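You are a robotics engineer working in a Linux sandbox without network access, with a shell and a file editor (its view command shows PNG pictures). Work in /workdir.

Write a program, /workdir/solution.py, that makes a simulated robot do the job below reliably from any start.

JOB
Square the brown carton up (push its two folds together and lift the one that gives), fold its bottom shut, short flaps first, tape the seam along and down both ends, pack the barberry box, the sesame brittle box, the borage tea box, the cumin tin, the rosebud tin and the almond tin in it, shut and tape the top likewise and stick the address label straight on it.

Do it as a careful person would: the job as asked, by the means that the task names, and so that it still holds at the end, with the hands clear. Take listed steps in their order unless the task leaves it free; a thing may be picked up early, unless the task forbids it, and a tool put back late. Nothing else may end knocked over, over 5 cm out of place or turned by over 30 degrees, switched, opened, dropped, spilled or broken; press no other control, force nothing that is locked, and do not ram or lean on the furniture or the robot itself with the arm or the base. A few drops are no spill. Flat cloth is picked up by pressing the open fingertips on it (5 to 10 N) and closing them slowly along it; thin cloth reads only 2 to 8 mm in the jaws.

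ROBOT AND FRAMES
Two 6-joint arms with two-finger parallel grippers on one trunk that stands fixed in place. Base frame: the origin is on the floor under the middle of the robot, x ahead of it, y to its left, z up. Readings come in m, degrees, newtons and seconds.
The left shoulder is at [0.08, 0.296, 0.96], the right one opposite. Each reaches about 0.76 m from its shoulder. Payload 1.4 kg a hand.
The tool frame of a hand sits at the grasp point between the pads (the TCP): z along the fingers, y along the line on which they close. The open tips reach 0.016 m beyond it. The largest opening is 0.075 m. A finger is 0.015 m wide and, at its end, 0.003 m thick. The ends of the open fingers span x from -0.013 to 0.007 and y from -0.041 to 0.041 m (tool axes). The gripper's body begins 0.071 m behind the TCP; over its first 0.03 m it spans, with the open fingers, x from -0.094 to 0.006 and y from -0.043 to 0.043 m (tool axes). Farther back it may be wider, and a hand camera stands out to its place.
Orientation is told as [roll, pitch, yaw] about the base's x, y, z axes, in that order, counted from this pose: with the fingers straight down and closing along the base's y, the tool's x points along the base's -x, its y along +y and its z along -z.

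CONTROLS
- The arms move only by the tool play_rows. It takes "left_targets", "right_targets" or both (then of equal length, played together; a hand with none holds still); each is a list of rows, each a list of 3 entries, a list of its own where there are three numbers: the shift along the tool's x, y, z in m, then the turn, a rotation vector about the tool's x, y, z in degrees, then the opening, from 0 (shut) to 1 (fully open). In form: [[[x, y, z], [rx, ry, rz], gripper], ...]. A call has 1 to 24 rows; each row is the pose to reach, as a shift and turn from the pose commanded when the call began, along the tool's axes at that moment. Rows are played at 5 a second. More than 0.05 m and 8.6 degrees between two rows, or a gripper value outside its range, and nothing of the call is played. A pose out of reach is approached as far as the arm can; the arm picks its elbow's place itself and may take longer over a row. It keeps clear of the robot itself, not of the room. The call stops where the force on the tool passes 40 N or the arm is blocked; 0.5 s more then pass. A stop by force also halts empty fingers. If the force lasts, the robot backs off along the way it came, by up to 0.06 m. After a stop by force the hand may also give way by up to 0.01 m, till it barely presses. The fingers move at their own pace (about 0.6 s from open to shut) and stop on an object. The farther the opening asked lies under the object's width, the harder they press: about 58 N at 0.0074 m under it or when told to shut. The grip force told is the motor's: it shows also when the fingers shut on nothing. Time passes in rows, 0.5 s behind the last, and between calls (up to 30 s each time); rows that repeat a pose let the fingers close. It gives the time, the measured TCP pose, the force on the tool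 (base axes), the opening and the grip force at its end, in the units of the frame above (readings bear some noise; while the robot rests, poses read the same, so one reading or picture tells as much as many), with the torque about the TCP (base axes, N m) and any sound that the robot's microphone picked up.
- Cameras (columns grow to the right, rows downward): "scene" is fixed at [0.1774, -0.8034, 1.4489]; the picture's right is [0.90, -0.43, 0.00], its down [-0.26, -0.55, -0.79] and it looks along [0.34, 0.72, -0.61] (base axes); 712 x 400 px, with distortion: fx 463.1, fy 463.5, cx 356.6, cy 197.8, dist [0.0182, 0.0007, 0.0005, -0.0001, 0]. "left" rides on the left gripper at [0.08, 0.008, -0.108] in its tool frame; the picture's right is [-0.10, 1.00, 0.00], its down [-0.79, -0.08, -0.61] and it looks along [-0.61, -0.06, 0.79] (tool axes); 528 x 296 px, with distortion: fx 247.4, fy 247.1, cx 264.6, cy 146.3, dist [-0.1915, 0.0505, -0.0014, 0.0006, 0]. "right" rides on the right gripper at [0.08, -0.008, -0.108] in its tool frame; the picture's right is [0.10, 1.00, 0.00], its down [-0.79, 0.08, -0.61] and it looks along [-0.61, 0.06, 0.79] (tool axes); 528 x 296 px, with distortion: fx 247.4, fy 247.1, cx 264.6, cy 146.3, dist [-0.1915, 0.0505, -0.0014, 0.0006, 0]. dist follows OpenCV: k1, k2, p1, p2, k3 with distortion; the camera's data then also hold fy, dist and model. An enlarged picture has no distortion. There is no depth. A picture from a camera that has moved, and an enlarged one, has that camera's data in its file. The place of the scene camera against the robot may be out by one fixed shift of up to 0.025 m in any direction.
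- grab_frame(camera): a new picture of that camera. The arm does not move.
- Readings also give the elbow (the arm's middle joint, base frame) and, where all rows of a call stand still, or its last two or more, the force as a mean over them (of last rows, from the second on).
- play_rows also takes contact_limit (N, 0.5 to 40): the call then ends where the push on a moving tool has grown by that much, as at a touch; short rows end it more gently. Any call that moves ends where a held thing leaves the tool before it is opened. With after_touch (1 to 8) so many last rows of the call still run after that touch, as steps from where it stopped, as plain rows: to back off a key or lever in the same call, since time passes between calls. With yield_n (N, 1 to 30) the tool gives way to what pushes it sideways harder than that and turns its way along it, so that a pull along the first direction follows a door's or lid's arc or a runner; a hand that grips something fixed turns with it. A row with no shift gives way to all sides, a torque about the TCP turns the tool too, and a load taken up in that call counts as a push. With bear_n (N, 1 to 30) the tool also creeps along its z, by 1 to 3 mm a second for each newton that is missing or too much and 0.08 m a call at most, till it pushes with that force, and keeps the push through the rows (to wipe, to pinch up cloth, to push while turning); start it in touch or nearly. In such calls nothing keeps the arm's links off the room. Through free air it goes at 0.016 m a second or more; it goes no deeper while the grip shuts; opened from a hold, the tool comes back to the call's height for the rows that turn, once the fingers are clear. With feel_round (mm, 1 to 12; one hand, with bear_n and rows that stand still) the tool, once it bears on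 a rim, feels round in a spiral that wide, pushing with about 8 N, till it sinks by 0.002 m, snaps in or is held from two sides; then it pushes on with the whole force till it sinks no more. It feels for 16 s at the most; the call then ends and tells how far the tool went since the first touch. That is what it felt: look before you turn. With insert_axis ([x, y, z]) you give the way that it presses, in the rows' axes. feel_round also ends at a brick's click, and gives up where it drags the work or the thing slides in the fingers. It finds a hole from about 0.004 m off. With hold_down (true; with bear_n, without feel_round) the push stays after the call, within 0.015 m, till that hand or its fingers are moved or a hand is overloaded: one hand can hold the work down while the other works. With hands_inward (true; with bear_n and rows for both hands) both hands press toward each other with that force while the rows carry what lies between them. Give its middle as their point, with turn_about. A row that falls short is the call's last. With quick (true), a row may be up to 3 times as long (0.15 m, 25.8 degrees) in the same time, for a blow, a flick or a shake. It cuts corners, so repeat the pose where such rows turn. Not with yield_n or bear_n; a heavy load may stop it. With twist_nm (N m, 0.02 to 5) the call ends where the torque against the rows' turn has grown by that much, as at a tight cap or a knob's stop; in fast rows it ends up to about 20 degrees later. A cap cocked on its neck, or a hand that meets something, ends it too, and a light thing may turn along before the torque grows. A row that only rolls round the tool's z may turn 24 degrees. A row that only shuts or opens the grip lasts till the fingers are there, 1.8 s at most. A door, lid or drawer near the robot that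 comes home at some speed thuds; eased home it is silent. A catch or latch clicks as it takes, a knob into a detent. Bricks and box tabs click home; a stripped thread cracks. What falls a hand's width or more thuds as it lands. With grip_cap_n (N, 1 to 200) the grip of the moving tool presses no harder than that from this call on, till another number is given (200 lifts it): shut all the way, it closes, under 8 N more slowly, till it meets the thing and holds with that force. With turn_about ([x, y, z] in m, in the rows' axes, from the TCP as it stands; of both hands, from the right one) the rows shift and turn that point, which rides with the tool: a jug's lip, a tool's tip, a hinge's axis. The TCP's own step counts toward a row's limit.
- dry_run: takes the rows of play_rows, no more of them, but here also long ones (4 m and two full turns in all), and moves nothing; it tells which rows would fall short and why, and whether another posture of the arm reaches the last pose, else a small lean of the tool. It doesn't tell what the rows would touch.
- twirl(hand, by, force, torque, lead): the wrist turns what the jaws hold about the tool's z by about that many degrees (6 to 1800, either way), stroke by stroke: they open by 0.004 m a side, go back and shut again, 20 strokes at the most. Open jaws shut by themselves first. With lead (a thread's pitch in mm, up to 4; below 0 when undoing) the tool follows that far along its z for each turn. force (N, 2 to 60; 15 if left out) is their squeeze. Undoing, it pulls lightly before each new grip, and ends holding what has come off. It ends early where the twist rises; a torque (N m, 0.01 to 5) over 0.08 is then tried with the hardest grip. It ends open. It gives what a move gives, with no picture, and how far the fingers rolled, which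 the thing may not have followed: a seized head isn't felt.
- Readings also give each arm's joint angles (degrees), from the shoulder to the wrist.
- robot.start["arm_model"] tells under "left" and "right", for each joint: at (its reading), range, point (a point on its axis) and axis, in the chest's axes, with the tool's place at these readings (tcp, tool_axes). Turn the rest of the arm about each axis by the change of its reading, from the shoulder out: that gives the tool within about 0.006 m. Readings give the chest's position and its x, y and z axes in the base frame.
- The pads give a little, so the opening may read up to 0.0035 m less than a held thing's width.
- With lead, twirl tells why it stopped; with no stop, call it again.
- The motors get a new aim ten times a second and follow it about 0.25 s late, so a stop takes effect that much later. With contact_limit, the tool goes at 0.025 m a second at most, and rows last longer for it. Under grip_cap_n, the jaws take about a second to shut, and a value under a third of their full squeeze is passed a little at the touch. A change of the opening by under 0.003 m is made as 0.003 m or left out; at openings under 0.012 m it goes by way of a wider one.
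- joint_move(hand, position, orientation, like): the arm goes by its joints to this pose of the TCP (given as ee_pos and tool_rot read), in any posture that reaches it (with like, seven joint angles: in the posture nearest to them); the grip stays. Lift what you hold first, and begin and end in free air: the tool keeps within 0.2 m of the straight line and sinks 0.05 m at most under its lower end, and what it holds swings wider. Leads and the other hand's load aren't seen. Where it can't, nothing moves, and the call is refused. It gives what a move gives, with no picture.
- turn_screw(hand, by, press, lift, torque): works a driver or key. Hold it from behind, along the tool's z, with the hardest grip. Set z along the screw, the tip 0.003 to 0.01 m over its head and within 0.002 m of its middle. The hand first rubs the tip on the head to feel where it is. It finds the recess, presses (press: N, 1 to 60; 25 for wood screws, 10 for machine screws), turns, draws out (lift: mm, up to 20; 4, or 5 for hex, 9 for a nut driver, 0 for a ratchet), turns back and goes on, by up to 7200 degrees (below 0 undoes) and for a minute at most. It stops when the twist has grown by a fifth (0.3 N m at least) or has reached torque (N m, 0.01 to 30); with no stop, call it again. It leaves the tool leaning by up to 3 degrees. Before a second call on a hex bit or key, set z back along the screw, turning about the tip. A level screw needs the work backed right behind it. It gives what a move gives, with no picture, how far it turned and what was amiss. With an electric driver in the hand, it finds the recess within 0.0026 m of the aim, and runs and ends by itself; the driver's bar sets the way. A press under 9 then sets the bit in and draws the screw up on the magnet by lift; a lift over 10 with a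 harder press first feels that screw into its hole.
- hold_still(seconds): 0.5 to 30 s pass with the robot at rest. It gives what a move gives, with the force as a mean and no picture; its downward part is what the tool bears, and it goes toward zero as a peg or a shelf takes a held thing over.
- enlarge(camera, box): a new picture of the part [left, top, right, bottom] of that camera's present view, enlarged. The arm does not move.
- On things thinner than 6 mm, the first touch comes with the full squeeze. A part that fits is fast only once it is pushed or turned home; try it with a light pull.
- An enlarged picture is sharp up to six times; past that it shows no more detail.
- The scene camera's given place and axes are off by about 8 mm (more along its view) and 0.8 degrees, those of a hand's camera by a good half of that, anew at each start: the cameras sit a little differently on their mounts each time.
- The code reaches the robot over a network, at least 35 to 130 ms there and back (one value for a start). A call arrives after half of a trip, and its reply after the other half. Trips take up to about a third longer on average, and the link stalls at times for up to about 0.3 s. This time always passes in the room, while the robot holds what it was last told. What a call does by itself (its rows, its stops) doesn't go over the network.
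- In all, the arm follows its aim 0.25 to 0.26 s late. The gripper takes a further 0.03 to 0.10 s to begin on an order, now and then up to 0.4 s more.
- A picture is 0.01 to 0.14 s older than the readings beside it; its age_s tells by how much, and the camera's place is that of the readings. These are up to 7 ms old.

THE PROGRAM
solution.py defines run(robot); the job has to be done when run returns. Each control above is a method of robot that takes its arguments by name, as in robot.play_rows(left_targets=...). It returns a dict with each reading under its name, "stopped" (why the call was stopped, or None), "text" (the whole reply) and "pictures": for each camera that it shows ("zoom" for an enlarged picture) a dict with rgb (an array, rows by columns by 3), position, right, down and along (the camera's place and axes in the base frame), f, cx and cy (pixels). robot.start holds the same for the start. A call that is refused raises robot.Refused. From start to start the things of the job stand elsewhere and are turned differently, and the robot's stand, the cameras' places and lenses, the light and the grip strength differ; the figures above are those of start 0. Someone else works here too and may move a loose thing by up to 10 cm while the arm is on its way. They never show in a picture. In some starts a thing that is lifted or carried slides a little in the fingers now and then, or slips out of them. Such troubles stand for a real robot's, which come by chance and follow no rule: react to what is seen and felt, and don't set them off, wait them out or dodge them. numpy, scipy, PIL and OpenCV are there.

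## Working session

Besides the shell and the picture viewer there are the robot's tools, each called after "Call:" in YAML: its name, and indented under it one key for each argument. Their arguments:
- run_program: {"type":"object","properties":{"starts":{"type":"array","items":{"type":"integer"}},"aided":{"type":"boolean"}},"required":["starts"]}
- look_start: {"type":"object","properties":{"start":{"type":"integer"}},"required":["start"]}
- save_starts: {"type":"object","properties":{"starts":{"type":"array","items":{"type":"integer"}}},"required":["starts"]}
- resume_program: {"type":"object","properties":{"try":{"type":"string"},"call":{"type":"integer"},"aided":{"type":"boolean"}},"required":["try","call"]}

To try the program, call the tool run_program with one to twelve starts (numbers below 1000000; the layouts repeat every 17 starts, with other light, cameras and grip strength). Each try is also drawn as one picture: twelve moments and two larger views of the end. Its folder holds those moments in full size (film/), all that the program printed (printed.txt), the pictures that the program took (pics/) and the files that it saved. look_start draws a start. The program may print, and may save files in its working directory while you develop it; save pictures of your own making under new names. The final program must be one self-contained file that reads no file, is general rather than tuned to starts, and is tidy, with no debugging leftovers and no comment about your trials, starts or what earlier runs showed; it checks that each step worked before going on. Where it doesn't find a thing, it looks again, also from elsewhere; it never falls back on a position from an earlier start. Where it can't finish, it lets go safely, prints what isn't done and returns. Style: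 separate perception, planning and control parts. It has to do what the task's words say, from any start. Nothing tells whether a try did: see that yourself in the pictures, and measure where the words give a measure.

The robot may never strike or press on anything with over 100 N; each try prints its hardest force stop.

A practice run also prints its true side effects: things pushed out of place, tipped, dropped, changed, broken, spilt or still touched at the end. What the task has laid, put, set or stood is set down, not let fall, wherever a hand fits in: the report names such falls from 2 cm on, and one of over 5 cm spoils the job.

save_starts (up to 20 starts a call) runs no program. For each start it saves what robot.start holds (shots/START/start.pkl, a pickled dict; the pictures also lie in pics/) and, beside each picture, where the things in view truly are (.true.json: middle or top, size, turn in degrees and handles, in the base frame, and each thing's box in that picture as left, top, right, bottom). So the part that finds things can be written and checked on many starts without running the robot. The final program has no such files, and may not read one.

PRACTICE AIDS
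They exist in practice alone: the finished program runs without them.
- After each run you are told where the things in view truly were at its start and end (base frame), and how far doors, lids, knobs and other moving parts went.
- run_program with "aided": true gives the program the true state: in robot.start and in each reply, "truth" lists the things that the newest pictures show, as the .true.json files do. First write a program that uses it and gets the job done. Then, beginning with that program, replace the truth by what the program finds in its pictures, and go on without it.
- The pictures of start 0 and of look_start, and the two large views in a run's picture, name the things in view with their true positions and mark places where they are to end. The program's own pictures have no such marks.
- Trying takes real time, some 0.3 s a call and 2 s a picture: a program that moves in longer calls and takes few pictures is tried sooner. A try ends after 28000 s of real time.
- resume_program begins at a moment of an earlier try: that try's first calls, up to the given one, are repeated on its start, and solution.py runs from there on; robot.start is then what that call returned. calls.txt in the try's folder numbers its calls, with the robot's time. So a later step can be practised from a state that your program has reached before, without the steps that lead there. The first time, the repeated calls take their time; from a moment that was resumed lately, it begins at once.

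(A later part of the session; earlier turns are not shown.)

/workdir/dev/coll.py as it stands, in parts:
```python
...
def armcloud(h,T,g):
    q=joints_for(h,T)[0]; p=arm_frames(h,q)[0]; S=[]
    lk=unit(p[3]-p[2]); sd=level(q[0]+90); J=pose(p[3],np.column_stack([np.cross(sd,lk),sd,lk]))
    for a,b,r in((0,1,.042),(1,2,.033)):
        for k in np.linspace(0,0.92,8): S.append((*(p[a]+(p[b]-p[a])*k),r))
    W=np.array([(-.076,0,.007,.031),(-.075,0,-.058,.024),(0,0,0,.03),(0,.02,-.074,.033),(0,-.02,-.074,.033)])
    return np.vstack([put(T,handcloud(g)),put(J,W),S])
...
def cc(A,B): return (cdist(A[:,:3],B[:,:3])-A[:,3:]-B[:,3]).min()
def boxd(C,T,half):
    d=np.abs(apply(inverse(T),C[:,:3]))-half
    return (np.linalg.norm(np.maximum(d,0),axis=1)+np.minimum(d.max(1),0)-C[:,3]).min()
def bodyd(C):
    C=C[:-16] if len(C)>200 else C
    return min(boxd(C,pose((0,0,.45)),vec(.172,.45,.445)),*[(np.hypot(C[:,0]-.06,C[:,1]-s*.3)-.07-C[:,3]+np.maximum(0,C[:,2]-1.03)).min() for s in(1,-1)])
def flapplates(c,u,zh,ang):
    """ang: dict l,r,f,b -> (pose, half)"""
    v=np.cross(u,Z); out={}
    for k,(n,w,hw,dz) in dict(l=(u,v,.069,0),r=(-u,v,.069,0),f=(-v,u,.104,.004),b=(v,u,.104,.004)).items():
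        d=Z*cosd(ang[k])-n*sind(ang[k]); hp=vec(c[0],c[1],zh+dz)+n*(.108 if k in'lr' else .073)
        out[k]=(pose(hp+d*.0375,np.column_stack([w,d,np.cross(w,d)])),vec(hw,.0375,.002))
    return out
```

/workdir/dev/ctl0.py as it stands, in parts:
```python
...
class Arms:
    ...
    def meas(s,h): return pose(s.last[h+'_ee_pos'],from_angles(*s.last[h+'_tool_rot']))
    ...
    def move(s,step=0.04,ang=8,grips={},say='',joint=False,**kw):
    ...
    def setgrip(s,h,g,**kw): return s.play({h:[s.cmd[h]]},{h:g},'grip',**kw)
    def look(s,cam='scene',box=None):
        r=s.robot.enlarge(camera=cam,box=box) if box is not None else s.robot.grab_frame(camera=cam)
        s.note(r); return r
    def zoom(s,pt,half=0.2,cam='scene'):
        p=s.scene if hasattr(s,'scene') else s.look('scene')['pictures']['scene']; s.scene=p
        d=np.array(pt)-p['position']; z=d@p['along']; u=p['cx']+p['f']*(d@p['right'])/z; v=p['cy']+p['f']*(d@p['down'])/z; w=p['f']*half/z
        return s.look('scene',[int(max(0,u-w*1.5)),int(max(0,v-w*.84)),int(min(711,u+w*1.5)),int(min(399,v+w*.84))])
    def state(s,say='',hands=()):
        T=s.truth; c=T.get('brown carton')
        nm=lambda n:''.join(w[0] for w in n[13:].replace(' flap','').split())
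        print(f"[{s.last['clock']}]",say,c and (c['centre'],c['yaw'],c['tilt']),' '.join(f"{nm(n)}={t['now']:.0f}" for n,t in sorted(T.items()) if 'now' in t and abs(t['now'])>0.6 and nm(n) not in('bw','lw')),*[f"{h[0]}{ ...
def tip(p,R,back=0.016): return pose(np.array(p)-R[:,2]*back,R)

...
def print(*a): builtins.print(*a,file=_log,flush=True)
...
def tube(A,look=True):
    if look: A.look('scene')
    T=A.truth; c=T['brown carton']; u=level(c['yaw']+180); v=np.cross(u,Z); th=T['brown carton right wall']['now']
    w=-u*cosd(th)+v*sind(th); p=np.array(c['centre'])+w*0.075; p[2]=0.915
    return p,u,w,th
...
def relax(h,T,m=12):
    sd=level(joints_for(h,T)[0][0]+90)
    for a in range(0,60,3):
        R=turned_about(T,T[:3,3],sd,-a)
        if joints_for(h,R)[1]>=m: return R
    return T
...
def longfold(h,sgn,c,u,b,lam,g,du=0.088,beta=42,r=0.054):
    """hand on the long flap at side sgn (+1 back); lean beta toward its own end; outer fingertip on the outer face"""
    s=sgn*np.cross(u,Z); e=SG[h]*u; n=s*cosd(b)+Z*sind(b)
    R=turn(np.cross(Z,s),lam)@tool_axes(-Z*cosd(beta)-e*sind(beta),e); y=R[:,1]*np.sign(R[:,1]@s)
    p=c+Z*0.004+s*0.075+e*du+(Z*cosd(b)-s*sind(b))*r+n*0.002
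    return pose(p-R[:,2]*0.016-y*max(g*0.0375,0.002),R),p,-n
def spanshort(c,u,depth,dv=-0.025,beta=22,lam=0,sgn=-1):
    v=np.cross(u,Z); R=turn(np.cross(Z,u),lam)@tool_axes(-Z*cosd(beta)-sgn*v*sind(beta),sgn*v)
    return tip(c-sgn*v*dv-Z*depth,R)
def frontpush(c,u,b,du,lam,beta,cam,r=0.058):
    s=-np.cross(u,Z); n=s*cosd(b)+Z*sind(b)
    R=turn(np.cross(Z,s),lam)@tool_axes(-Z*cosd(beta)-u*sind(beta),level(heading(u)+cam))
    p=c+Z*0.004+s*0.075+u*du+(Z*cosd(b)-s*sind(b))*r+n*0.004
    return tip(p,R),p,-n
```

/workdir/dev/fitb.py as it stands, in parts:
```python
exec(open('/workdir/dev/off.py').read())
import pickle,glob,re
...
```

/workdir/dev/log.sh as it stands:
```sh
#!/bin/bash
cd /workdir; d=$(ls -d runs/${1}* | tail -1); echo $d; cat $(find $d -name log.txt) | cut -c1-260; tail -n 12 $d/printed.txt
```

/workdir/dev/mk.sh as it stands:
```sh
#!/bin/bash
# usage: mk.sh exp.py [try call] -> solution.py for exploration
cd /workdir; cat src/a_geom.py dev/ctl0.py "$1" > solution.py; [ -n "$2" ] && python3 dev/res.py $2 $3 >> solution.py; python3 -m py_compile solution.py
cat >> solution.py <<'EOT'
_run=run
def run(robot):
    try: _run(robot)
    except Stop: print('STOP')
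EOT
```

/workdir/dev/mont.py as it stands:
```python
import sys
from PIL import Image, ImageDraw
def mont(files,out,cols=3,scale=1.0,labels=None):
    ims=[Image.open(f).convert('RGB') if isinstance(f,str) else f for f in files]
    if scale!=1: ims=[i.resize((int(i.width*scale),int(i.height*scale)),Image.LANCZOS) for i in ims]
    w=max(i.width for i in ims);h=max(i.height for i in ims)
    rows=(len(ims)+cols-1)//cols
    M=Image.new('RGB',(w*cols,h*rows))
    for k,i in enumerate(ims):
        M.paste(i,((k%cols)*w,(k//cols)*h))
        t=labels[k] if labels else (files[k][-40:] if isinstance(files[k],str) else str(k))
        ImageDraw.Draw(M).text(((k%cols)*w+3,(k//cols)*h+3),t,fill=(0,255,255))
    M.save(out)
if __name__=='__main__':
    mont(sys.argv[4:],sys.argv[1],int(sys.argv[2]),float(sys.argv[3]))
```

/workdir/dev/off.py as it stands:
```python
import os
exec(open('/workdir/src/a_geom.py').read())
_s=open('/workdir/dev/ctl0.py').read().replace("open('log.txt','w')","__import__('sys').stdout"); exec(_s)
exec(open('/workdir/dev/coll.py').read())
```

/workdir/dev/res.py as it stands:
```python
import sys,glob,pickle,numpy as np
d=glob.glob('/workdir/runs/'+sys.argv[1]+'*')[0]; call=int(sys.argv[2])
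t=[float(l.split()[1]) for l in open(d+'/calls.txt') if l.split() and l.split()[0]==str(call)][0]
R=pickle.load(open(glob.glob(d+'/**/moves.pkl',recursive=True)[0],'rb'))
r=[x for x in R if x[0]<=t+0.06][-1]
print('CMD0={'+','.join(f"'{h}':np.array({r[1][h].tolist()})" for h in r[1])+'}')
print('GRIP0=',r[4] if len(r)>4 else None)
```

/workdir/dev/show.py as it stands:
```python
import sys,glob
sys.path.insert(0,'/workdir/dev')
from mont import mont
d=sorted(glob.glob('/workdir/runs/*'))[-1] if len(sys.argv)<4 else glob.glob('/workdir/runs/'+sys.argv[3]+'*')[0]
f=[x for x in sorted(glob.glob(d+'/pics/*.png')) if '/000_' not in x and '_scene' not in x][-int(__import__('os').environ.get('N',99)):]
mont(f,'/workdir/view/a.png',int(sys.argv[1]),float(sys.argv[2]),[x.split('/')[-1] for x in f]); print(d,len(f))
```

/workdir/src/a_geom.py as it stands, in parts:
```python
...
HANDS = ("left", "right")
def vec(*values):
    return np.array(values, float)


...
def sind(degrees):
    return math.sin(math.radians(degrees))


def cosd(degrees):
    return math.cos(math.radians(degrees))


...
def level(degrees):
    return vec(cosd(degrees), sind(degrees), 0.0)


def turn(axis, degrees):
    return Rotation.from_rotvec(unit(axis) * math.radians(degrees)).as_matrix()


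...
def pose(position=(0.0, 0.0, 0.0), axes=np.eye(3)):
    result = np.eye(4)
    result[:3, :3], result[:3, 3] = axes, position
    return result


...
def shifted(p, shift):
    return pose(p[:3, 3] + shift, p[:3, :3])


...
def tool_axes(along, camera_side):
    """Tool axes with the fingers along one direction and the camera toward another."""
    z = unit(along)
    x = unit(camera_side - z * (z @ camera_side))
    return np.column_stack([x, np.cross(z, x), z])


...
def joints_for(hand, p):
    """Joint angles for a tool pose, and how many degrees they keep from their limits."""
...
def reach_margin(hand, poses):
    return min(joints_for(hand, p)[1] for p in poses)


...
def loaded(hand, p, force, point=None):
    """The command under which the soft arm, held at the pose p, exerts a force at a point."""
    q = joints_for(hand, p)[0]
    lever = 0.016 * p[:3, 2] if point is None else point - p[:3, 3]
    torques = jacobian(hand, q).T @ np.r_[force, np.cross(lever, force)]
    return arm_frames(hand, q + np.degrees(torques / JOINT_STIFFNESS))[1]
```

Call:
resume_program:
  try: "035_start13"
  call: 115
  aided: true

```text
start 13: the program ran to its end; ended at 183 s after 36 calls; force stops 0; side effects: pc carton back bottom is still touched; picture: runs/036_start13/film.png
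truly, at the start (base frame, m): brown carton middle [0.398, 0.084, 0.742], turned -90.0 degrees; barberry box middle [0.627, 0.404, 0.758], turned -34.0 degrees; brown carton inside top [0.353, 0.084, 0.818], turned -90.0 degrees; sesame brittle box middle [0.387, 0.292, 0.755], turned 38.0 degrees; borage tea box middle [0.587, 0.266, 0.76], turned -62.0 degrees; cumin tin middle [0.424, 0.397, 0.759], turned -56.0 degrees; rosebud tin middle [0.282, 0.316, 0.76], turned 137.0 degrees; almond tin middle [0.305, 0.409, 0.76], turned -60.0 degrees; address label middle [0.558, -0.449, 0.815], turned -81.0 degrees; brown carton back bottom flap middle [0.308, -0.065, 0.751], turned to 0.0 degrees (shut 90.0, open 0.0); brown carton right bottom flap middle [0.311, -0.1, 0.744], turned to -0.0 degrees (shut 90.0, open 0.0); brown carton front bottom flap middle [0.309, 0.085, 0.742], turned to 0.0 degrees (shut 90.0, open 0.0); brown carton left bottom flap middle [0.313, 0.12, 0.748], turned to 0.0 degrees (shut 90.0, open 0.0); brown carton back wall middle [0.397, -0.066, 0.751], turned to 178.0 degrees (shut 90.0, open 0.0); brown carton right wall middle [0.396, -0.101, 0.744], turned to 2.0 degrees (shut 90.0, open 0.0); brown carton left wall middle [0.398, 0.119, 0.748], turned to 2.0 degrees (shut 90.0, open 0.0)
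truly, at the end (base frame, m): brown carton middle [0.416, -0.05, 0.866], turned -19.0 degrees; barberry box middle [0.627, 0.404, 0.758], turned -34.0 degrees; sesame brittle box middle [0.387, 0.292, 0.755], turned 38.0 degrees; borage tea box middle [0.587, 0.266, 0.76], turned -62.0 degrees; cumin tin middle [0.424, 0.397, 0.759], turned -56.0 degrees; rosebud tin middle [0.282, 0.316, 0.76], turned 137.0 degrees; almond tin middle [0.305, 0.409, 0.76], turned -60.0 degrees; address label middle [0.558, -0.449, 0.815], turned -81.0 degrees; brown carton left bottom flap middle [0.374, 0.044, 0.913], turned to 90.0 degrees (shut 90.0, open 0.0); brown carton front bottom flap middle [0.418, -0.046, 0.955], turned to 7.3 degrees (shut 90.0, open 0.0); brown carton left wall middle [0.339, 0.058, 0.866], turned to 87.4 degrees (shut 90.0, open 0.0); brown carton back bottom flap middle [0.46, 0.057, 0.917], turned to 90.3 degrees (shut 90.0, open 0.0); brown carton back wall middle [0.472, 0.093, 0.866], turned to 92.6 degrees (shut 90.0, open 0.0); brown carton left top flap middle [0.338, 0.058, 0.781], turned to -1.4 degrees (shut 90.0, open 0.0); brown carton right bottom flap middle [0.515, -0.001, 0.913], turned to 90.0 degrees (shut 90.0, open 0.0); brown carton front top flap middle [0.417, -0.048, 0.778], turned to 3.9 degrees (shut 90.0, open 0.0)
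truly, parts that move: brown carton back bottom flap turns from 90 (shut) to 0 (open) degrees: 0 at the start, -1 to 90.3 on the way, 90.3 at the end; brown carton right bottom flap turns from 90 (shut) to 0 (open) degrees: -0 at the start, -0 to 131.1 on the way, 90 at the end; brown carton front bottom flap turns from 90 (shut) to 0 (open) degrees: 0 at the start, -0.9 to 21.1 on the way, 7.3 at the end; brown carton left bottom flap turns from 90 (shut) to 0 (open) degrees: 0 at the start, 0 to 92.7 on the way, 90 at the end; brown carton back wall turns from 90 (shut) to 0 (open) degrees: 178 at the start, 92.4 to 178 on the way, 92.6 at the end; brown carton right wall turns from 90 (shut) to 0 (open) degrees: 2 at the start, 2 to 87.6 on the way, 87.4 at the end; brown carton left wall turns from 90 (shut) to 0 (open) degrees: 2 at the start, 2 to 87.6 on the way, 87.4 at the end; brown carton left top flap turns from 90 (shut) to 0 (open) degrees: -1.4 at the start, -1.4 to -1.4 on the way, -1.4 at the end
```

```bash
cd /workdir; dev/log.sh; N=3 python3 dev/show.py 2 0.8
```

```text
runs/036_start13
[152.5] start ([0.396, -0.064, 0.866], -28.0, 90) bb=40 lb=93 lt=-1 rb=90 rw=87 l[0.3712 0.0861 0.9597] F[-1.5 -2.1  7.9] r[ 0.4206 -0.03    0.9272] F[-1.2 -1.   1.6]
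[154.9] out ([0.396, -0.064, 0.866], -28.0, 90) bb=40 fb=-1 lb=91 lt=-1 rb=90 rw=87 l[0.3709 0.0853 0.9594] F[-1.3  0.   7.3] r[ 0.3976 -0.0667  1.0124] F[ 0.2  0.6 -1.5]
[160.1] 0 ([0.396, -0.064, 0.866], -28.0, 90) bb=40 lb=88 lt=-1 rb=88 rw=87 r[ 0.3926 -0.0811  0.9903] F[-1.9 -0.4 -0.5]
[161.4] 10 ([0.397, -0.064, 0.866], -28.0, 90) bb=42 fb=8 lb=87 lt=-1 rb=88 rw=88 r[ 0.3983 -0.0718  0.9896] F[-3.4 -4.7 -0.4]
[162.8] 25 ([0.399, -0.064, 0.867], -28.0, 90) bb=42 fb=20 lb=88 lt=-1 rb=88 rw=88 r[ 0.4041 -0.0601  0.9824] F[ 1.5 -6.   3.4]
[164.3] 45 ([0.409, -0.057, 0.866], -25.0, 90) bb=43 fb=21 lb=88 lt=-1 rb=88 rw=88 r[ 0.4082 -0.0569  0.9621] F[-8.  -9.3  3.1]
[165.8] 65 ([0.417, -0.045, 0.866], -22.0, 90) bb=44 fb=7 ft=-1 lb=88 lt=-1 rb=89 rw=87 r[ 0.4091 -0.0554  0.9234] F[ 0.9 -6.   3.5]
[167.4] 80 ([0.418, -0.044, 0.866], -22.0, 90) bb=44 fb=7 ft=-1 lb=88 lt=-1 rb=89 rw=87 r[ 0.4091 -0.0554  0.9038] F[-2.7 -6.1  3.9]
[169.1] 90 ([0.416, -0.046, 0.866], -22.0, 90) bb=43 fb=7 lb=87 lt=-1 rb=88 rw=88 r[ 0.4015 -0.0559  0.8714] F[-4.7 -1.6 -1.3]
[171.2] 38 ([0.416, -0.049, 0.866], -24.0, 87) bb=39 fb=7 lb=87 lt=-1 rb=88 rw=87 l[0.3767 0.0929 0.967 ] F[ 0.1 -0.2  0.9] r[ 0.4012 -0.0567  0.8708] F[-0.5 -2.3  1.1]
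[172.9] 42 ([0.416, -0.05, 0.866], -23.0, 87) bb=43 fb=7 ft=2 lb=88 lt=-1 rb=89 rw=87 l[0.3699 0.0823 0.9596] F[1.3 3.9 3.9] r[ 0.4012 -0.0577  0.87  ] F[-1.8 -2.8  1.2]
[174.4] 50 ([0.417, -0.049, 0.866], -20.0, 90) bb=50 fb=7 ft=2 lb=88 lt=-1 rb=89 rw=87 l[0.3612 0.0757 0.9528] F[-0.4  5.7  4.6] r[ 0.4015 -0.0578  0.8699] F[-1.9 -4.   1.5]
[176.2] 62 ([0.416, -0.051, 0.866], -20.0, 90) bb=67 fb=7 ft=3 lb=88 lt=-1 rb=89 rw=87 l[0.3598 0.0699 0.9479] F[3.  3.5 4.6] r[ 0.4009 -0.0589  0.869 ] F[-1.9 -4.   1.3]
[177.5] 76 ([0.416, -0.051, 0.866], -20.0, 90) bb=86 fb=7 ft=4 lb=89 lt=-1 rb=90 rw=87 l[0.3584 0.0659 0.9347] F[0.5 5.8 5.4] r[ 0.4007 -0.0591  0.8685] F[-0.4 -1.7  1.6]
[179.4] 90 ([0.416, -0.05, 0.866], -19.0, 90) bb=90 fb=7 ft=4 lb=90 lt=-1 rb=90 rw=87 l[0.3566 0.0662 0.93  ] F[-1.9  2.1 17.1] r[ 0.4005 -0.0594  0.8675] F[-1.  -0.2  0.9]
[182.4] out ([0.416, -0.05, 0.866], -19.0, 90) bb=90 fb=7 ft=4 lb=90 lt=-1 rb=90 rw=87 l[0.3568 0.066  0.9301] F[-2.   3.2 17.2] r[ 0.4116 -0.0927  1.0037] F[6.7 1.3 1.8]
/workdir/runs/036_start13 3
```

View /workdir/view/a.png

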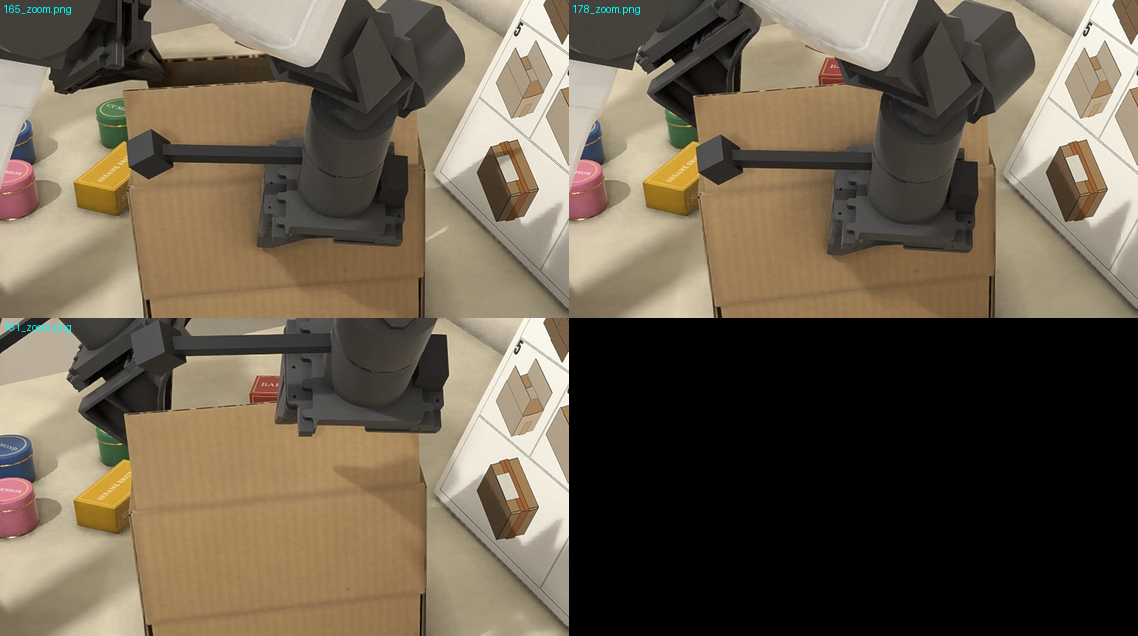

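```bash
cd /workdir; grep -n " 160\.[01] " runs/036_start13/calls.txt; cat > dev/c3.py <<'EOT'
def run(robot):
    A=Arms(robot); c,u,w,th=tube(A); A.state('start',HANDS)
    c3=vec(0.44,0,0.915); u3=level(150); v=np.cross(u3,Z)
    TR,pr,nn=frontpush(c,u,0,0,42,-12,0); A.move(right=TR,step=0.01)
    for b,lam,be,g,F in ((38,-42,50,0,0),(42,-30,50,0.3,5),(50,-15,45,0.55,6),(62,0,42,0.55,7),(76,8,38,0.55,9),(90,15,35,0.55,16),(90,18,35,0,16)):
        T,p,n=longfold('left',1,c3,u3,b,lam,g,0.085,be,0.05); f=n*F
        A.move(left=loaded('left',T,f,p),right=loaded('right',TR,-f*vec(1,1,0)*0.7,pr),grips={'left':g},step=0.008,ang=5); A.look(); A.state(b,HANDS[:1])
    A.zoom(c,0.15); L=T
    for b,F in ((0,0),(10,4),(25,6),(45,7),(65,8),(80,10),(90,14)):
        T,pp,nn=frontpush(c,u,b,0,42,-12,0); f=nn*F
        A.move(right=loaded('right',T,f,pp),left=loaded('left',L,-Z*16-f*vec(1,1,0)*0.5,p),step=0.008); A.look(); A.state(b,HANDS[1:])
    A.zoom(c,0.15); TR=T
    for lam,g,F in((18,0.6,14),(0,0.6,20)):
        T,p,n=longfold('left',1,c3,u3,90,lam,g,0.085,35,0.05)
        A.move(left=loaded('left',T,n*F,p if lam else None),grips={'left':g},step=0.008,ang=5); A.look(); A.state(lam,HANDS)
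    A.move(right=shifted(TR,-TR[:3,2]*0.1),step=0.015); A.look(); A.state('out',HANDS); A.zoom(c,0.15)
EOT
n=$(grep " 160\.[01] " runs/036_start13/calls.txt | tail -1 | cut -d' ' -f1); echo $n; dev/mk.sh dev/c3.py 036 $n
```

```text
120:120 160.1 s play_rows
120
```

Call:
resume_program:
  try: "036_start13"
  call: 120
  aided: true

```text
start 13: the program ran to its end; ended at 189 s after 40 calls; force stops 0; side effects: pc carton back is still touched; pc carton left bottom is still touched; pc carton back bottom is still touched; picture: runs/037_start13/film.png
truly, at the start (base frame, m): brown carton middle [0.398, 0.084, 0.742], turned -90.0 degrees; barberry box middle [0.627, 0.404, 0.758], turned -34.0 degrees; brown carton inside top [0.353, 0.084, 0.818], turned -90.0 degrees; sesame brittle box middle [0.387, 0.292, 0.755], turned 38.0 degrees; borage tea box middle [0.587, 0.266, 0.76], turned -62.0 degrees; cumin tin middle [0.424, 0.397, 0.759], turned -56.0 degrees; rosebud tin middle [0.282, 0.316, 0.76], turned 137.0 degrees; almond tin middle [0.305, 0.409, 0.76], turned -60.0 degrees; address label middle [0.558, -0.449, 0.815], turned -81.0 degrees; brown carton back bottom flap middle [0.308, -0.065, 0.751], turned to 0.0 degrees (shut 90.0, open 0.0); brown carton right bottom flap middle [0.311, -0.1, 0.744], turned to -0.0 degrees (shut 90.0, open 0.0); brown carton front bottom flap middle [0.309, 0.085, 0.742], turned to 0.0 degrees (shut 90.0, open 0.0); brown carton left bottom flap middle [0.313, 0.12, 0.748], turned to 0.0 degrees (shut 90.0, open 0.0); brown carton back wall middle [0.397, -0.066, 0.751], turned to 178.0 degrees (shut 90.0, open 0.0); brown carton right wall middle [0.396, -0.101, 0.744], turned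 to 2.0 degrees (shut 90.0, open 0.0); brown carton left wall middle [0.398, 0.119, 0.748], turned to 2.0 degrees (shut 90.0, open 0.0)
truly, at the end (base frame, m): brown carton middle [0.423, -0.059, 0.876], turned -4.0 degrees; brown carton inside top [0.424, 0.018, 0.92], turned -4.0 degrees; sesame brittle box middle [0.387, 0.292, 0.755], turned 38.0 degrees; rosebud tin middle [0.282, 0.316, 0.76], turned 137.0 degrees; almond tin middle [0.305, 0.409, 0.76], turned -60.0 degrees; address label middle [0.558, -0.449, 0.815], turned -81.0 degrees; brown carton front bottom flap middle [0.415, -0.058, 0.964], turned to 1.3 degrees (shut 90.0, open 0.0); brown carton left bottom flap middle [0.336, 0.024, 0.881], turned to 149.2 degrees (shut 90.0, open 0.0); brown carton left wall middle [0.318, 0.025, 0.865], turned to 89.7 degrees (shut 90.0, open 0.0); brown carton back wall middle [0.435, 0.094, 0.876], turned to 90.3 degrees (shut 90.0, open 0.0); brown carton back bottom flap middle [0.425, 0.073, 0.958], turned to 34.1 degrees (shut 90.0, open 0.0); brown carton left top flap middle [0.326, 0.025, 0.781], turned to 1.3 degrees (shut 90.0, open 0.0); brown carton right bottom flap middle [0.498, 0.013, 0.932], turned to 85.5 degrees (shut 90.0, open 0.0); brown carton right wall middle [0.54, 0.01, 0.886], turned to 89.7 degrees (shut 90.0, open 0.0); brown carton front top flap middle [0.431, -0.059, 0.787], turned to 2.0 degrees (shut 90.0, open 0.0); brown carton right top flap middle [0.547, 0.009, 0.801], turned to 0.7 degrees (shut 90.0, open 0.0)
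truly, parts that move: brown carton back bottom flap turns from 90 (shut) to 0 (open) degrees: 0 at the start, 0 to 40.2 on the way, 34.1 at the end; brown carton right bottom flap turns from 90 (shut) to 0 (open) degrees: -0 at the start, -0 to 90 on the way, 85.5 at the end; brown carton front bottom flap turns from 90 (shut) to 0 (open) degrees: 0 at the start, -0.9 to 8.2 on the way, 1.3 at the end; brown carton left bottom flap turns from 90 (shut) to 0 (open) degrees: 0 at the start, 0 to 149.2 on the way, 149.2 at the end; brown carton back wall turns from 90 (shut) to 0 (open) degrees: 178 at the start, 90.3 to 178 on the way, 90.3 at the end; brown carton right wall turns from 90 (shut) to 0 (open) degrees: 2 at the start, 2 to 89.7 on the way, 89.7 at the end; brown carton left wall turns from 90 (shut) to 0 (open) degrees: 2 at the start, 2 to 89.7 on the way, 89.7 at the end; brown carton front top flap turns from 90 (shut) to 0 (open) degrees: 0.1 at the start, 0 to 4 on the way, 2 at the end
```

```bash
cd /workdir; dev/log.sh; N=3 python3 dev/show.py 3 0.6
```

```text
runs/037_start13
[160.1] start ([0.396, -0.064, 0.866], -28.0, 90) bb=40 lb=88 lt=-1 rb=88 rw=87 l[0.3706 0.0853 0.9595] F[-0.6 -0.8  6.9] r[ 0.3927 -0.081   0.9903] F[-2.2 -0.7 -0.7]
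[162.8] 38 ([0.398, -0.065, 0.867], -29.0, 89) bb=39 fb=1 lb=83 lt=-1 rb=88 rw=88 l[0.3725 0.0839 0.9637] F[ 1.6 -2.7 -0.7]
[164.5] 42 ([0.414, -0.071, 0.866], -20.0, 90) bb=34 fb=2 lb=83 lt=-1 rb=88 rw=88 l[0.367  0.0698 0.959 ] F[0.9 2.6 2.4]
[166.0] 50 ([0.415, -0.073, 0.866], -19.0, 90) bb=35 fb=4 ft=1 lb=83 lt=-1 rb=88 rw=88 l[0.3635 0.0617 0.9584] F[0.9 1.1 5.3]
[167.6] 62 ([0.414, -0.073, 0.866], -19.0, 90) bb=39 fb=4 ft=1 lb=83 lt=-1 rb=88 rw=88 l[0.3662 0.0626 0.9589] F[-1.3  4.5  6.5]
[169.0] 76 ([0.414, -0.076, 0.866], -19.0, 90) bb=39 fb=5 ft=3 lb=83 lt=-1 rb=88 rw=88 l[0.3711 0.0682 0.9508] F[-0.8  5.6  9.1]
[171.5] 90 ([0.42, -0.077, 0.871], -11.0, 90) bb=14 fb=6 ft=1 lb=118 lt=-1 rb=87 rw=88 l[0.3552 0.0792 0.916 ] F[ 1.4  1.6 10.1]
[172.8] 90 ([0.408, -0.076, 0.88], -14.0, 93) bb=10 fb=1 ft=1 lb=125 lt=-1 rb=87 rw=88 l[0.3604 0.0888 0.9113] F[ 0.7 -1.4 12.2]
[174.0] 0 ([0.408, -0.076, 0.88], -14.0, 93) bb=10 fb=1 ft=1 lb=124 lt=-1 rb=87 rw=88 r[ 0.3932 -0.0826  0.9886] F[ 0.2 -0.8  0.2]
[175.3] 10 ([0.415, -0.071, 0.883], -12.0, 95) bb=12 fb=6 ft=1 lb=126 lt=-1 rb=87 rw=88 r[ 0.4037 -0.0715  0.9907] F[-3.1 -3.7  0.1]
[176.6] 25 ([0.423, -0.064, 0.887], -10.0, 96) bb=16 fb=8 ft=1 lb=129 lt=-1 rb=87 rw=88 r[ 0.4121 -0.0635  0.9816] F[-3.3 -5.6  0.9]
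[178.1] 45 ([0.433, -0.051, 0.886], -8.0, 97) bb=19 fb=6 ft=1 lb=131 lt=-1 rb=87 rw=88 r[ 0.4189 -0.0558  0.9601] F[-2.1 -6.1  1.4]
[179.6] 65 ([0.436, -0.044, 0.878], -7.0, 95) bb=18 fb=1 ft=1 lb=130 lt=-1 rb=87 rw=88 r[ 0.4216 -0.0536  0.9367] F[-1.5 -6.7  4. ]
[181.1] 80 ([0.446, -0.038, 0.873], -3.0, 93) bb=15 fb=1 ft=1 lb=129 rb=87 rw=88 r[ 0.4302 -0.0512  0.93  ] F[ 0.7 -7.7 10.1]
[182.8] 90 ([0.448, -0.037, 0.867], -2.0, 92) bb=12 fb=1 ft=1 lb=125 lt=2 rb=87 rw=88 r[ 0.4336 -0.0524  0.9232] F[ 0.1 -6.6 15.5]
[184.5] 18 ([0.438, -0.049, 0.868], -1.0, 90) bb=16 fb=1 ft=4 lb=130 lt=1 rb=87 rw=88 l[0.3598 0.0931 0.908 ] F[3.7 3.4 7.9] r[ 0.4134 -0.0646  0.878 ] F[-2.9 -4.4  1. ]
[186.2] 0 ([0.428, -0.052, 0.875], -2.0, 90) bb=34 fb=1 ft=4 lb=149 lt=1 rb=86 rw=89 l[0.3462 0.0936 0.9042] F[ 1.5  3.9 16.5] r[ 0.408  -0.0662  0.877 ] F[-0.6 -3.8  2.1]
[189.0] out ([0.423, -0.059, 0.876], -4.0, 90) bb=34 fb=1 ft=2 lb=149 lt=1 rb=86 rw=90 l[0.345  0.0889 0.9042] F[ 2.6  3.7 13.6] r[ 0.4129 -0.0914  1.0027] F[-0.1  0.3  0. ]
/workdir/runs/037_start13 3
```

View /workdir/view/a.png

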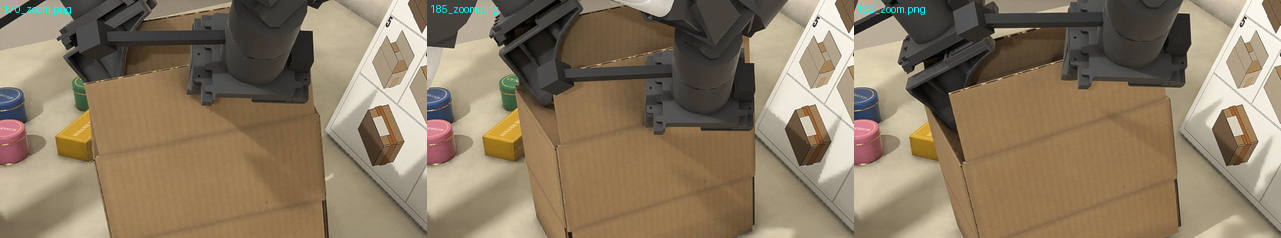

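```bash
cd /workdir
cat >> dev/ctl0.py <<'EOT'
def rollpinch(sgn,c,u,b,beta=72,du=0.092,r=0.052,extra=0):
    s=sgn*np.cross(u,Z); d=Z*cosd(b)-s*sind(b); e=Z*cosd(b+extra)-s*sind(b+extra)
    return pose(c+Z*0.004+s*0.073+u*du+d*r,tool_axes(-e*cosd(beta)-u*sind(beta),-e))
def presspose(c,u,du,dv,h,lam,beta,cam):
    """fingers down, closing across the seam; hand leans to +u by beta, to the front by lam"""
    R=turn(np.cross(Z,-np.cross(u,Z)),lam)@tool_axes(-Z*cosd(beta)-u*sind(beta),u*cam)
    return tip(c+u*du+np.cross(u,Z)*dv+Z*(0.006+h),R)
EOT
cat > /tmp/s.py <<'EOT'
exec(open('/workdir/dev/off.py').read())
import itertools
for zc in (0.915,0.84):
 for cx,cy,H in ((0.44,0,150),(0.44,0,135),(0.47,-0.03,150),(0.40,-0.05,140),(0.44,0.08,150)):
  c=vec(cx,cy,zc); u=level(H); S=spanshort(c,u,0.012,-0.022,25,0); SC=armcloud('right',S,1)
  out=[]
  for beta in (55,65,75):
    m=[min(joints_for('left',rollpinch(s,c,u,b,beta))[1] for b in(0,25,50,72)) for s in(1,-1)]
    d=9;e=9;bd=9
    for b in(0,25,50,72):
        C=armcloud('left',rollpinch(1,c,u,b,beta),0); d=min(d,cc(C,SC)); e=min(e,boxd(C,*flapplates(c,u,zc,dict(l=90,r=90,f=0,b=b))['f'])); bd=min(bd,bodyd(C),bodyd(armcloud('left',rollpinch(-1,c,u,b,beta),0)))
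    out.append(f"b{beta}: m{m[0]:.0f},{m[1]:.0f} arm{d*1000:.0f} flap{e*1000:.0f} body{bd*1000:.0f}")
  print(zc,cx,cy,H,' | '.join(out), round(min(boxd(SC,*flapplates(c,u,zc,dict(l=90,r=90,f=0,b=b))['b']) for b in(30,50,72))*1000))
c=vec(0.44,0,0.915); u=level(150)
for du,lam,beta,cam in itertools.product((-0.05,-0.02),(0,15),(0,20),(1,-1)):
    T=presspose(c,u,du,0.028,0,lam,beta,cam); C=armcloud('right',T,0)
    print(du,lam,beta,cam,round(joints_for('right',T)[1]),round(1000*min(cc(C,armcloud('left',rollpinch(s,c,u,b,65),0)) for s,b in((1,72),(-1,0),(-1,35),(-1,72)))),round(1000*min(boxd(C,*flapplates(c,u,0.915,dict(l=90,r=90,f=b,b=90))['f']) for b in(0,20,40,60,72))))
EOT
python3 /tmp/s.py
```

```text
0.915 0.44 0 150 b55: m24,24 arm24 flap-1 body42 | b65: m25,14 arm28 flap-1 body30 | b75: m10,4 arm30 flap11 body22 8
0.915 0.44 0 135 b55: m25,26 arm24 flap-1 body65 | b65: m15,23 arm28 flap-1 body49 | b75: m4,9 arm30 flap11 body40 8
0.915 0.47 -0.03 150 b55: m26,29 arm24 flap-1 body68 | b65: m28,18 arm28 flap-1 body55 | b75: m15,9 arm30 flap11 body41 8
0.915 0.4 -0.05 140 b55: m28,26 arm24 flap-1 body28 | b65: m23,15 arm28 flap-1 body15 | b75: m9,5 arm30 flap11 body2 8
0.915 0.44 0.08 150 b55: m20,20 arm24 flap-1 body42 | b65: m12,12 arm28 flap-1 body30 | b75: m1,1 arm30 flap11 body22 8
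0.84 0.44 0 150 b55: m24,3 arm24 flap-1 body2 | b65: m4,-11 arm28 flap-1 body-17 | b75: m-12,-22 arm30 flap11 body-33 8
0.84 0.44 0 135 b55: m4,23 arm24 flap-1 body-10 | b65: m-10,3 arm28 flap-1 body-23 | b75: m-22,-13 arm30 flap11 body-35 8
0.84 0.47 -0.03 150 b55: m26,10 arm24 flap-1 body6 | b65: m12,-2 arm28 flap-1 body-16 | b75: m-3,-12 arm30 flap11 body-30 8
0.84 0.4 -0.05 140 b55: m21,6 arm24 flap-1 body-21 | b65: m2,-8 arm28 flap-1 body-26 | b75: m-13,-20 arm30 flap11 body-34 8
0.84 0.44 0.08 150 b55: m6,6 arm24 flap-1 body-4 | b65: m-14,-14 arm28 flap-1 body-20 | b75: m-31,-32 arm30 flap11 body-35 8
-0.05 0 0 1 -57 42 19
-0.05 0 0 -1 -22 25 19
-0.05 0 20 1 -22 5 18
-0.05 0 20 -1 7 12 5
-0.05 15 0 1 -1 41 8
-0.05 15 0 -1 5 38 8
-0.05 15 20 1 31 5 4
-0.05 15 20 -1 12 9 -2
-0.02 0 0 1 -44 13 19
-0.02 0 0 -1 -13 10 19
-0.02 0 20 1 -13 -10 18
-0.02 0 20 -1 8 -2 5
-0.02 15 0 1 13 11 8
-0.02 15 0 -1 9 12 8
-0.02 15 20 1 32 -5 4
-0.02 15 20 -1 16 -8 -2
```

```bash
cd /workdir; cat > /tmp/s.py <<'EOT'
exec(open('/workdir/dev/off.py').read())
import itertools
for zc in (0.915,0.84):
  c=vec(0.44,0,zc); u=level(150); S=spanshort(c,u,0.012,-0.022,25,0); SC=armcloud('right',S,1)
  for beta in (45,55):
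    out=[]
    for b,lam,g in((0,0,0),(36,-40,0),(52,-38,0.13),(65,-32,0.27),(72,-25,0.4),(75,-10,0.55),(90,15,0.55)):
        T=longfold('left',1,c,u,b,lam,g,0.078,beta,0.05)[0]; C=armcloud('left',T,g)
        out.append(f"{b}:m{joints_for('left',T)[1]:.0f} a{cc(C,SC)*1000:.0f} f{boxd(C,*flapplates(c,u,zc,dict(l=90,r=90,f=0,b=b))['f'])*1000:.0f} b{bodyd(C)*1000:.0f}")
    print(zc,beta,' | '.join(out))
  for ll in(15,25):
   L=longfold('left',1,c,u,90,ll,0,0.078,35,0.05)[0]; LC=armcloud('left',L,0)
   print(ll,joints_for('left',L)[1].round(),'sweep',round(1000*min(boxd(LC,*flapplates(c,u,zc,dict(l=90,r=90,f=b,b=90))['f']) for b in(0,20,40,60,80))))
   L2=armcloud('left',longfold('left',1,c,u,90,0,0.6,0.078,35,0.05)[0],0.6)
   for du,lam,beta in itertools.product((0.04,0.06),(40,),(-12,-25)):
    Ts=[frontpush(c,u,b,du,lam,beta,0)[0] for b in(0,30,60,90)]; Cs=[armcloud('right',T,0) for T in Ts]
    print('  ',du,lam,beta,round(reach_margin('right',Ts)),round(1000*min(cc(C,LC) for C in Cs)),round(1000*cc(Cs[-1],L2)),round(1000*min(bodyd(C) for C in Cs)))
EOT
python3 /tmp/s.py
```

```text
0.915 45 0:m58 a33 f113 b128 | 36:m44 a16 f26 b100 | 52:m45 a16 f13 b88 | 65:m49 a16 f7 b78 | 72:m55 a16 f10 b73 | 75:m54 a14 f22 b74 | 90:m49 a16 f47 b75
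0.915 55 0:m45 a37 f113 b108 | 36:m43 a22 f27 b90 | 52:m43 a22 f14 b79 | 65:m43 a25 f8 b68 | 72:m43 a26 f10 b61 | 75:m42 a23 f22 b58 | 90:m37 a22 f47 b55
15 60.0 sweep 17
   0.04 40 -12 47 46 17 171
   0.04 40 -25 33 47 26 195
   0.06 40 -12 50 39 6 160
   0.06 40 -25 37 40 6 183
25 59.0 sweep 19
   0.04 40 -12 47 47 17 171
   0.04 40 -25 33 48 26 195
   0.06 40 -12 50 40 6 160
   0.06 40 -25 37 41 6 183
0.84 45 0:m45 a33 f113 b89 | 36:m44 a16 f26 b63 | 52:m45 a16 f13 b56 | 65:m47 a16 f7 b52 | 72:m46 a16 f10 b49 | 75:m44 a14 f22 b49 | 90:m39 a16 f47 b54
0.84 55 0:m34 a37 f113 b83 | 36:m35 a22 f27 b69 | 52:m35 a22 f14 b62 | 65:m35 a25 f8 b57 | 72:m34 a26 f10 b53 | 75:m33 a23 f22 b49 | 90:m29 a22 f47 b48
15 50.0 sweep 17
   0.04 40 -12 54 46 17 124
   0.04 40 -25 43 47 26 151
   0.06 40 -12 55 39 6 109
   0.06 40 -25 44 40 6 136
25 49.0 sweep 19
   0.04 40 -12 54 47 17 124
   0.04 40 -25 43 48 26 151
   0.06 40 -12 55 40 6 109
   0.06 40 -25 44 41 6 136
```

```bash
cd /workdir; cat > dev/c3.py <<'EOT'
def tipof(T): return T[:3,3]+T[:3,2]*0.016
def run(robot):
    A=Arms(robot); c,u,w,th=tube(A); A.state('start',HANDS)
    c3=vec(0.44,0,0.915); u3=level(150); v=np.cross(u3,Z); S=A.cmd['right']
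    A.setgrip('left',0.0,grip_cap_n=8)
    for b,lam,g,F in ((50,-40,0.11,9),(62,-36,0.23,11),(72,-28,0.36,12)):
        T,p,n=longfold('left',1,c3,u3,b,lam,g,0.085,50,0.05)
        A.move(left=loaded('left',T,-Z*F,p),step=0.008,ang=5); A.look(); A.state(b,HANDS[:1]); print(A.last['left_grip_width'],A.last['left_grip_force'],(tipof(A.meas('left'))-tipof(T))*1000)
    A.zoom(c,0.15)
    A.move(right=shifted(S,-S[:3,2]*0.11),step=0.015); c,u,w,th=tube(A); A.state('out')
    for b,lam,be,g,F in ((74,-22,48,0.55,12),(82,-5,42,0.55,14),(90,15,35,0.55,22),(90,18,35,0,24)):
        T,p,n=longfold('left',1,c3,u3,b,lam,g,0.085,be,0.05)
        A.move(left=loaded('left',T,-Z*F,p),grips={'left':g},step=0.008,ang=5); A.look(); A.state(b,HANDS[:1])
    L=T; c,u,w,th=tube(A); v=np.cross(u,Z)
    fp=lambda b: frontpush(c,u,b,0.045,40,-22,0,0.06)
    T0=fp(0)[0]
    A.move(right=[relax('right',shifted(T0,Z*0.05-v*0.03)),shifted(T0,-v*0.02)],joint=True,grips={'right':0})
    F=0
    for b in (0,8,16,26,36,48,60,72,84,90):
        T,pp,nn=fp(b); F+=3 if b==8 else 1.5 if 8<b<30 else 0; f=nn*F
        A.move(right=loaded('right',T,f,pp),left=loaded('left',L,-Z*24-f*vec(1,1,0)*0.7,p),step=0.008); A.look()
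        e=tipof(T)-tipof(A.meas('right')); lag=e@nn; A.state(f"{b} F{F:.1f} lag{lag*1000:.1f} slide{e@np.cross(u,nn)*1000:.1f}")
        if b: F=min(16,max(2,F+lag*350))
    A.zoom(c,0.15); TR=T; A.move(right=loaded('right',T,-Z*15,pp))
    for lam,g,F in((18,0.6,14),(0,0.6,22)):
        T,p,n=longfold('left',1,c3,u3,90,lam,g,0.085,35,0.05)
        A.move(left=loaded('left',T,n*F,p if lam else None),grips={'left':g},step=0.008,ang=5); A.look(); A.state(lam,HANDS)
    A.move(right=shifted(TR,-TR[:3,2]*0.1),step=0.015); A.look(); A.state('out',HANDS); A.zoom(c,0.15)
EOT
dev/mk.sh dev/c3.py 035 115
```

```text
(no output)
```

Call:
resume_program:
  try: "035_start13"
  call: 115
  aided: true

```text
start 13: the program ran to its end; ended at 194 s after 51 calls; force stops 1, the hardest at 40 N; side effects: pc carton back bottom is still touched; pc carton front bottom is still touched; picture: runs/038_start13/film.png
truly, at the start (base frame, m): brown carton middle [0.398, 0.084, 0.742], turned -90.0 degrees; barberry box middle [0.627, 0.404, 0.758], turned -34.0 degrees; brown carton inside top [0.353, 0.084, 0.818], turned -90.0 degrees; sesame brittle box middle [0.387, 0.292, 0.755], turned 38.0 degrees; borage tea box middle [0.587, 0.266, 0.76], turned -62.0 degrees; cumin tin middle [0.424, 0.397, 0.759], turned -56.0 degrees; rosebud tin middle [0.282, 0.316, 0.76], turned 137.0 degrees; almond tin middle [0.305, 0.409, 0.76], turned -60.0 degrees; address label middle [0.558, -0.449, 0.815], turned -81.0 degrees; brown carton back bottom flap middle [0.308, -0.065, 0.751], turned to 0.0 degrees (shut 90.0, open 0.0); brown carton right bottom flap middle [0.311, -0.1, 0.744], turned to -0.0 degrees (shut 90.0, open 0.0); brown carton front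 bottom flap middle [0.309, 0.085, 0.742], turned to 0.0 degrees (shut 90.0, open 0.0); brown carton left bottom flap middle [0.313, 0.12, 0.748], turned to 0.0 degrees (shut 90.0, open 0.0); brown carton back wall middle [0.397, -0.066, 0.751], turned to 178.0 degrees (shut 90.0, open 0.0); brown carton right wall middle [0.396, -0.101, 0.744], turned to 2.0 degrees (shut 90.0, open 0.0); brown carton left wall middle [0.398, 0.119, 0.748], turned to 2.0 degrees (shut 90.0, open 0.0)
truly, at the end (base frame, m): brown carton middle [0.401, -0.076, 0.866], turned -29.0 degrees; barberry box middle [0.627, 0.404, 0.758], turned -34.0 degrees; brown carton inside top [0.438, -0.009, 0.91], turned -29.0 degrees; sesame brittle box middle [0.387, 0.292, 0.755], turned 38.0 degrees; borage tea box middle [0.587, 0.266, 0.76], turned -62.0 degrees; cumin tin middle [0.424, 0.397, 0.759], turned -56.0 degrees; rosebud tin middle [0.282, 0.316, 0.76], turned 137.0 degrees; almond tin middle [0.305, 0.409, 0.76], turned -60.0 degrees; address label middle [0.558, -0.449, 0.815], turned -81.0 degrees; brown carton left bottom flap middle [0.376, 0.024, 0.912], turned to 90.0 degrees (shut 90.0, open 0.0); brown carton left wall middle [0.343, 0.044, 0.866], turned to 87.4 degrees (shut 90.0, open 0.0); brown carton front bottom flap middle [0.419, -0.042, 0.916], turned to 90.3 degrees (shut 90.0, open 0.0); brown carton back bottom flap middle [0.462, 0.022, 0.916], turned to 90.3 degrees (shut 90.0, open 0.0); brown carton back wall middle [0.481, 0.055, 0.866], turned to 92.6 degrees (shut 90.0, open 0.0); brown carton right bottom flap middle [0.506, -0.044, 0.912], turned to 90.0 degrees (shut 90.0, open 0.0); brown carton left top flap middle [0.342, 0.045, 0.781], turned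 to -1.4 degrees (shut 90.0, open 0.0)
truly, parts that move: brown carton back bottom flap turns from 90 (shut) to 0 (open) degrees: 0 at the start, 0 to 90.3 on the way, 90.3 at the end; brown carton right bottom flap turns from 90 (shut) to 0 (open) degrees: -0 at the start, -0 to 90 on the way, 90 at the end; brown carton front bottom flap turns from 90 (shut) to 0 (open) degrees: 0 at the start, -0.9 to 90.3 on the way, 90.3 at the end; brown carton left bottom flap turns from 90 (shut) to 0 (open) degrees: 0 at the start, 0 to 92.8 on the way, 90 at the end; brown carton back wall turns from 90 (shut) to 0 (open) degrees: 178 at the start, 92.6 to 178 on the way, 92.6 at the end; brown carton right wall turns from 90 (shut) to 0 (open) degrees: 2 at the start, 2 to 87.4 on the way, 87.4 at the end; brown carton left wall turns from 90 (shut) to 0 (open) degrees: 2 at the start, 2 to 87.4 on the way, 87.4 at the end; brown carton front top flap turns from 90 (shut) to 0 (open) degrees: 0.1 at the start, 0.1 to 9.9 on the way, 9.9 at the end
```

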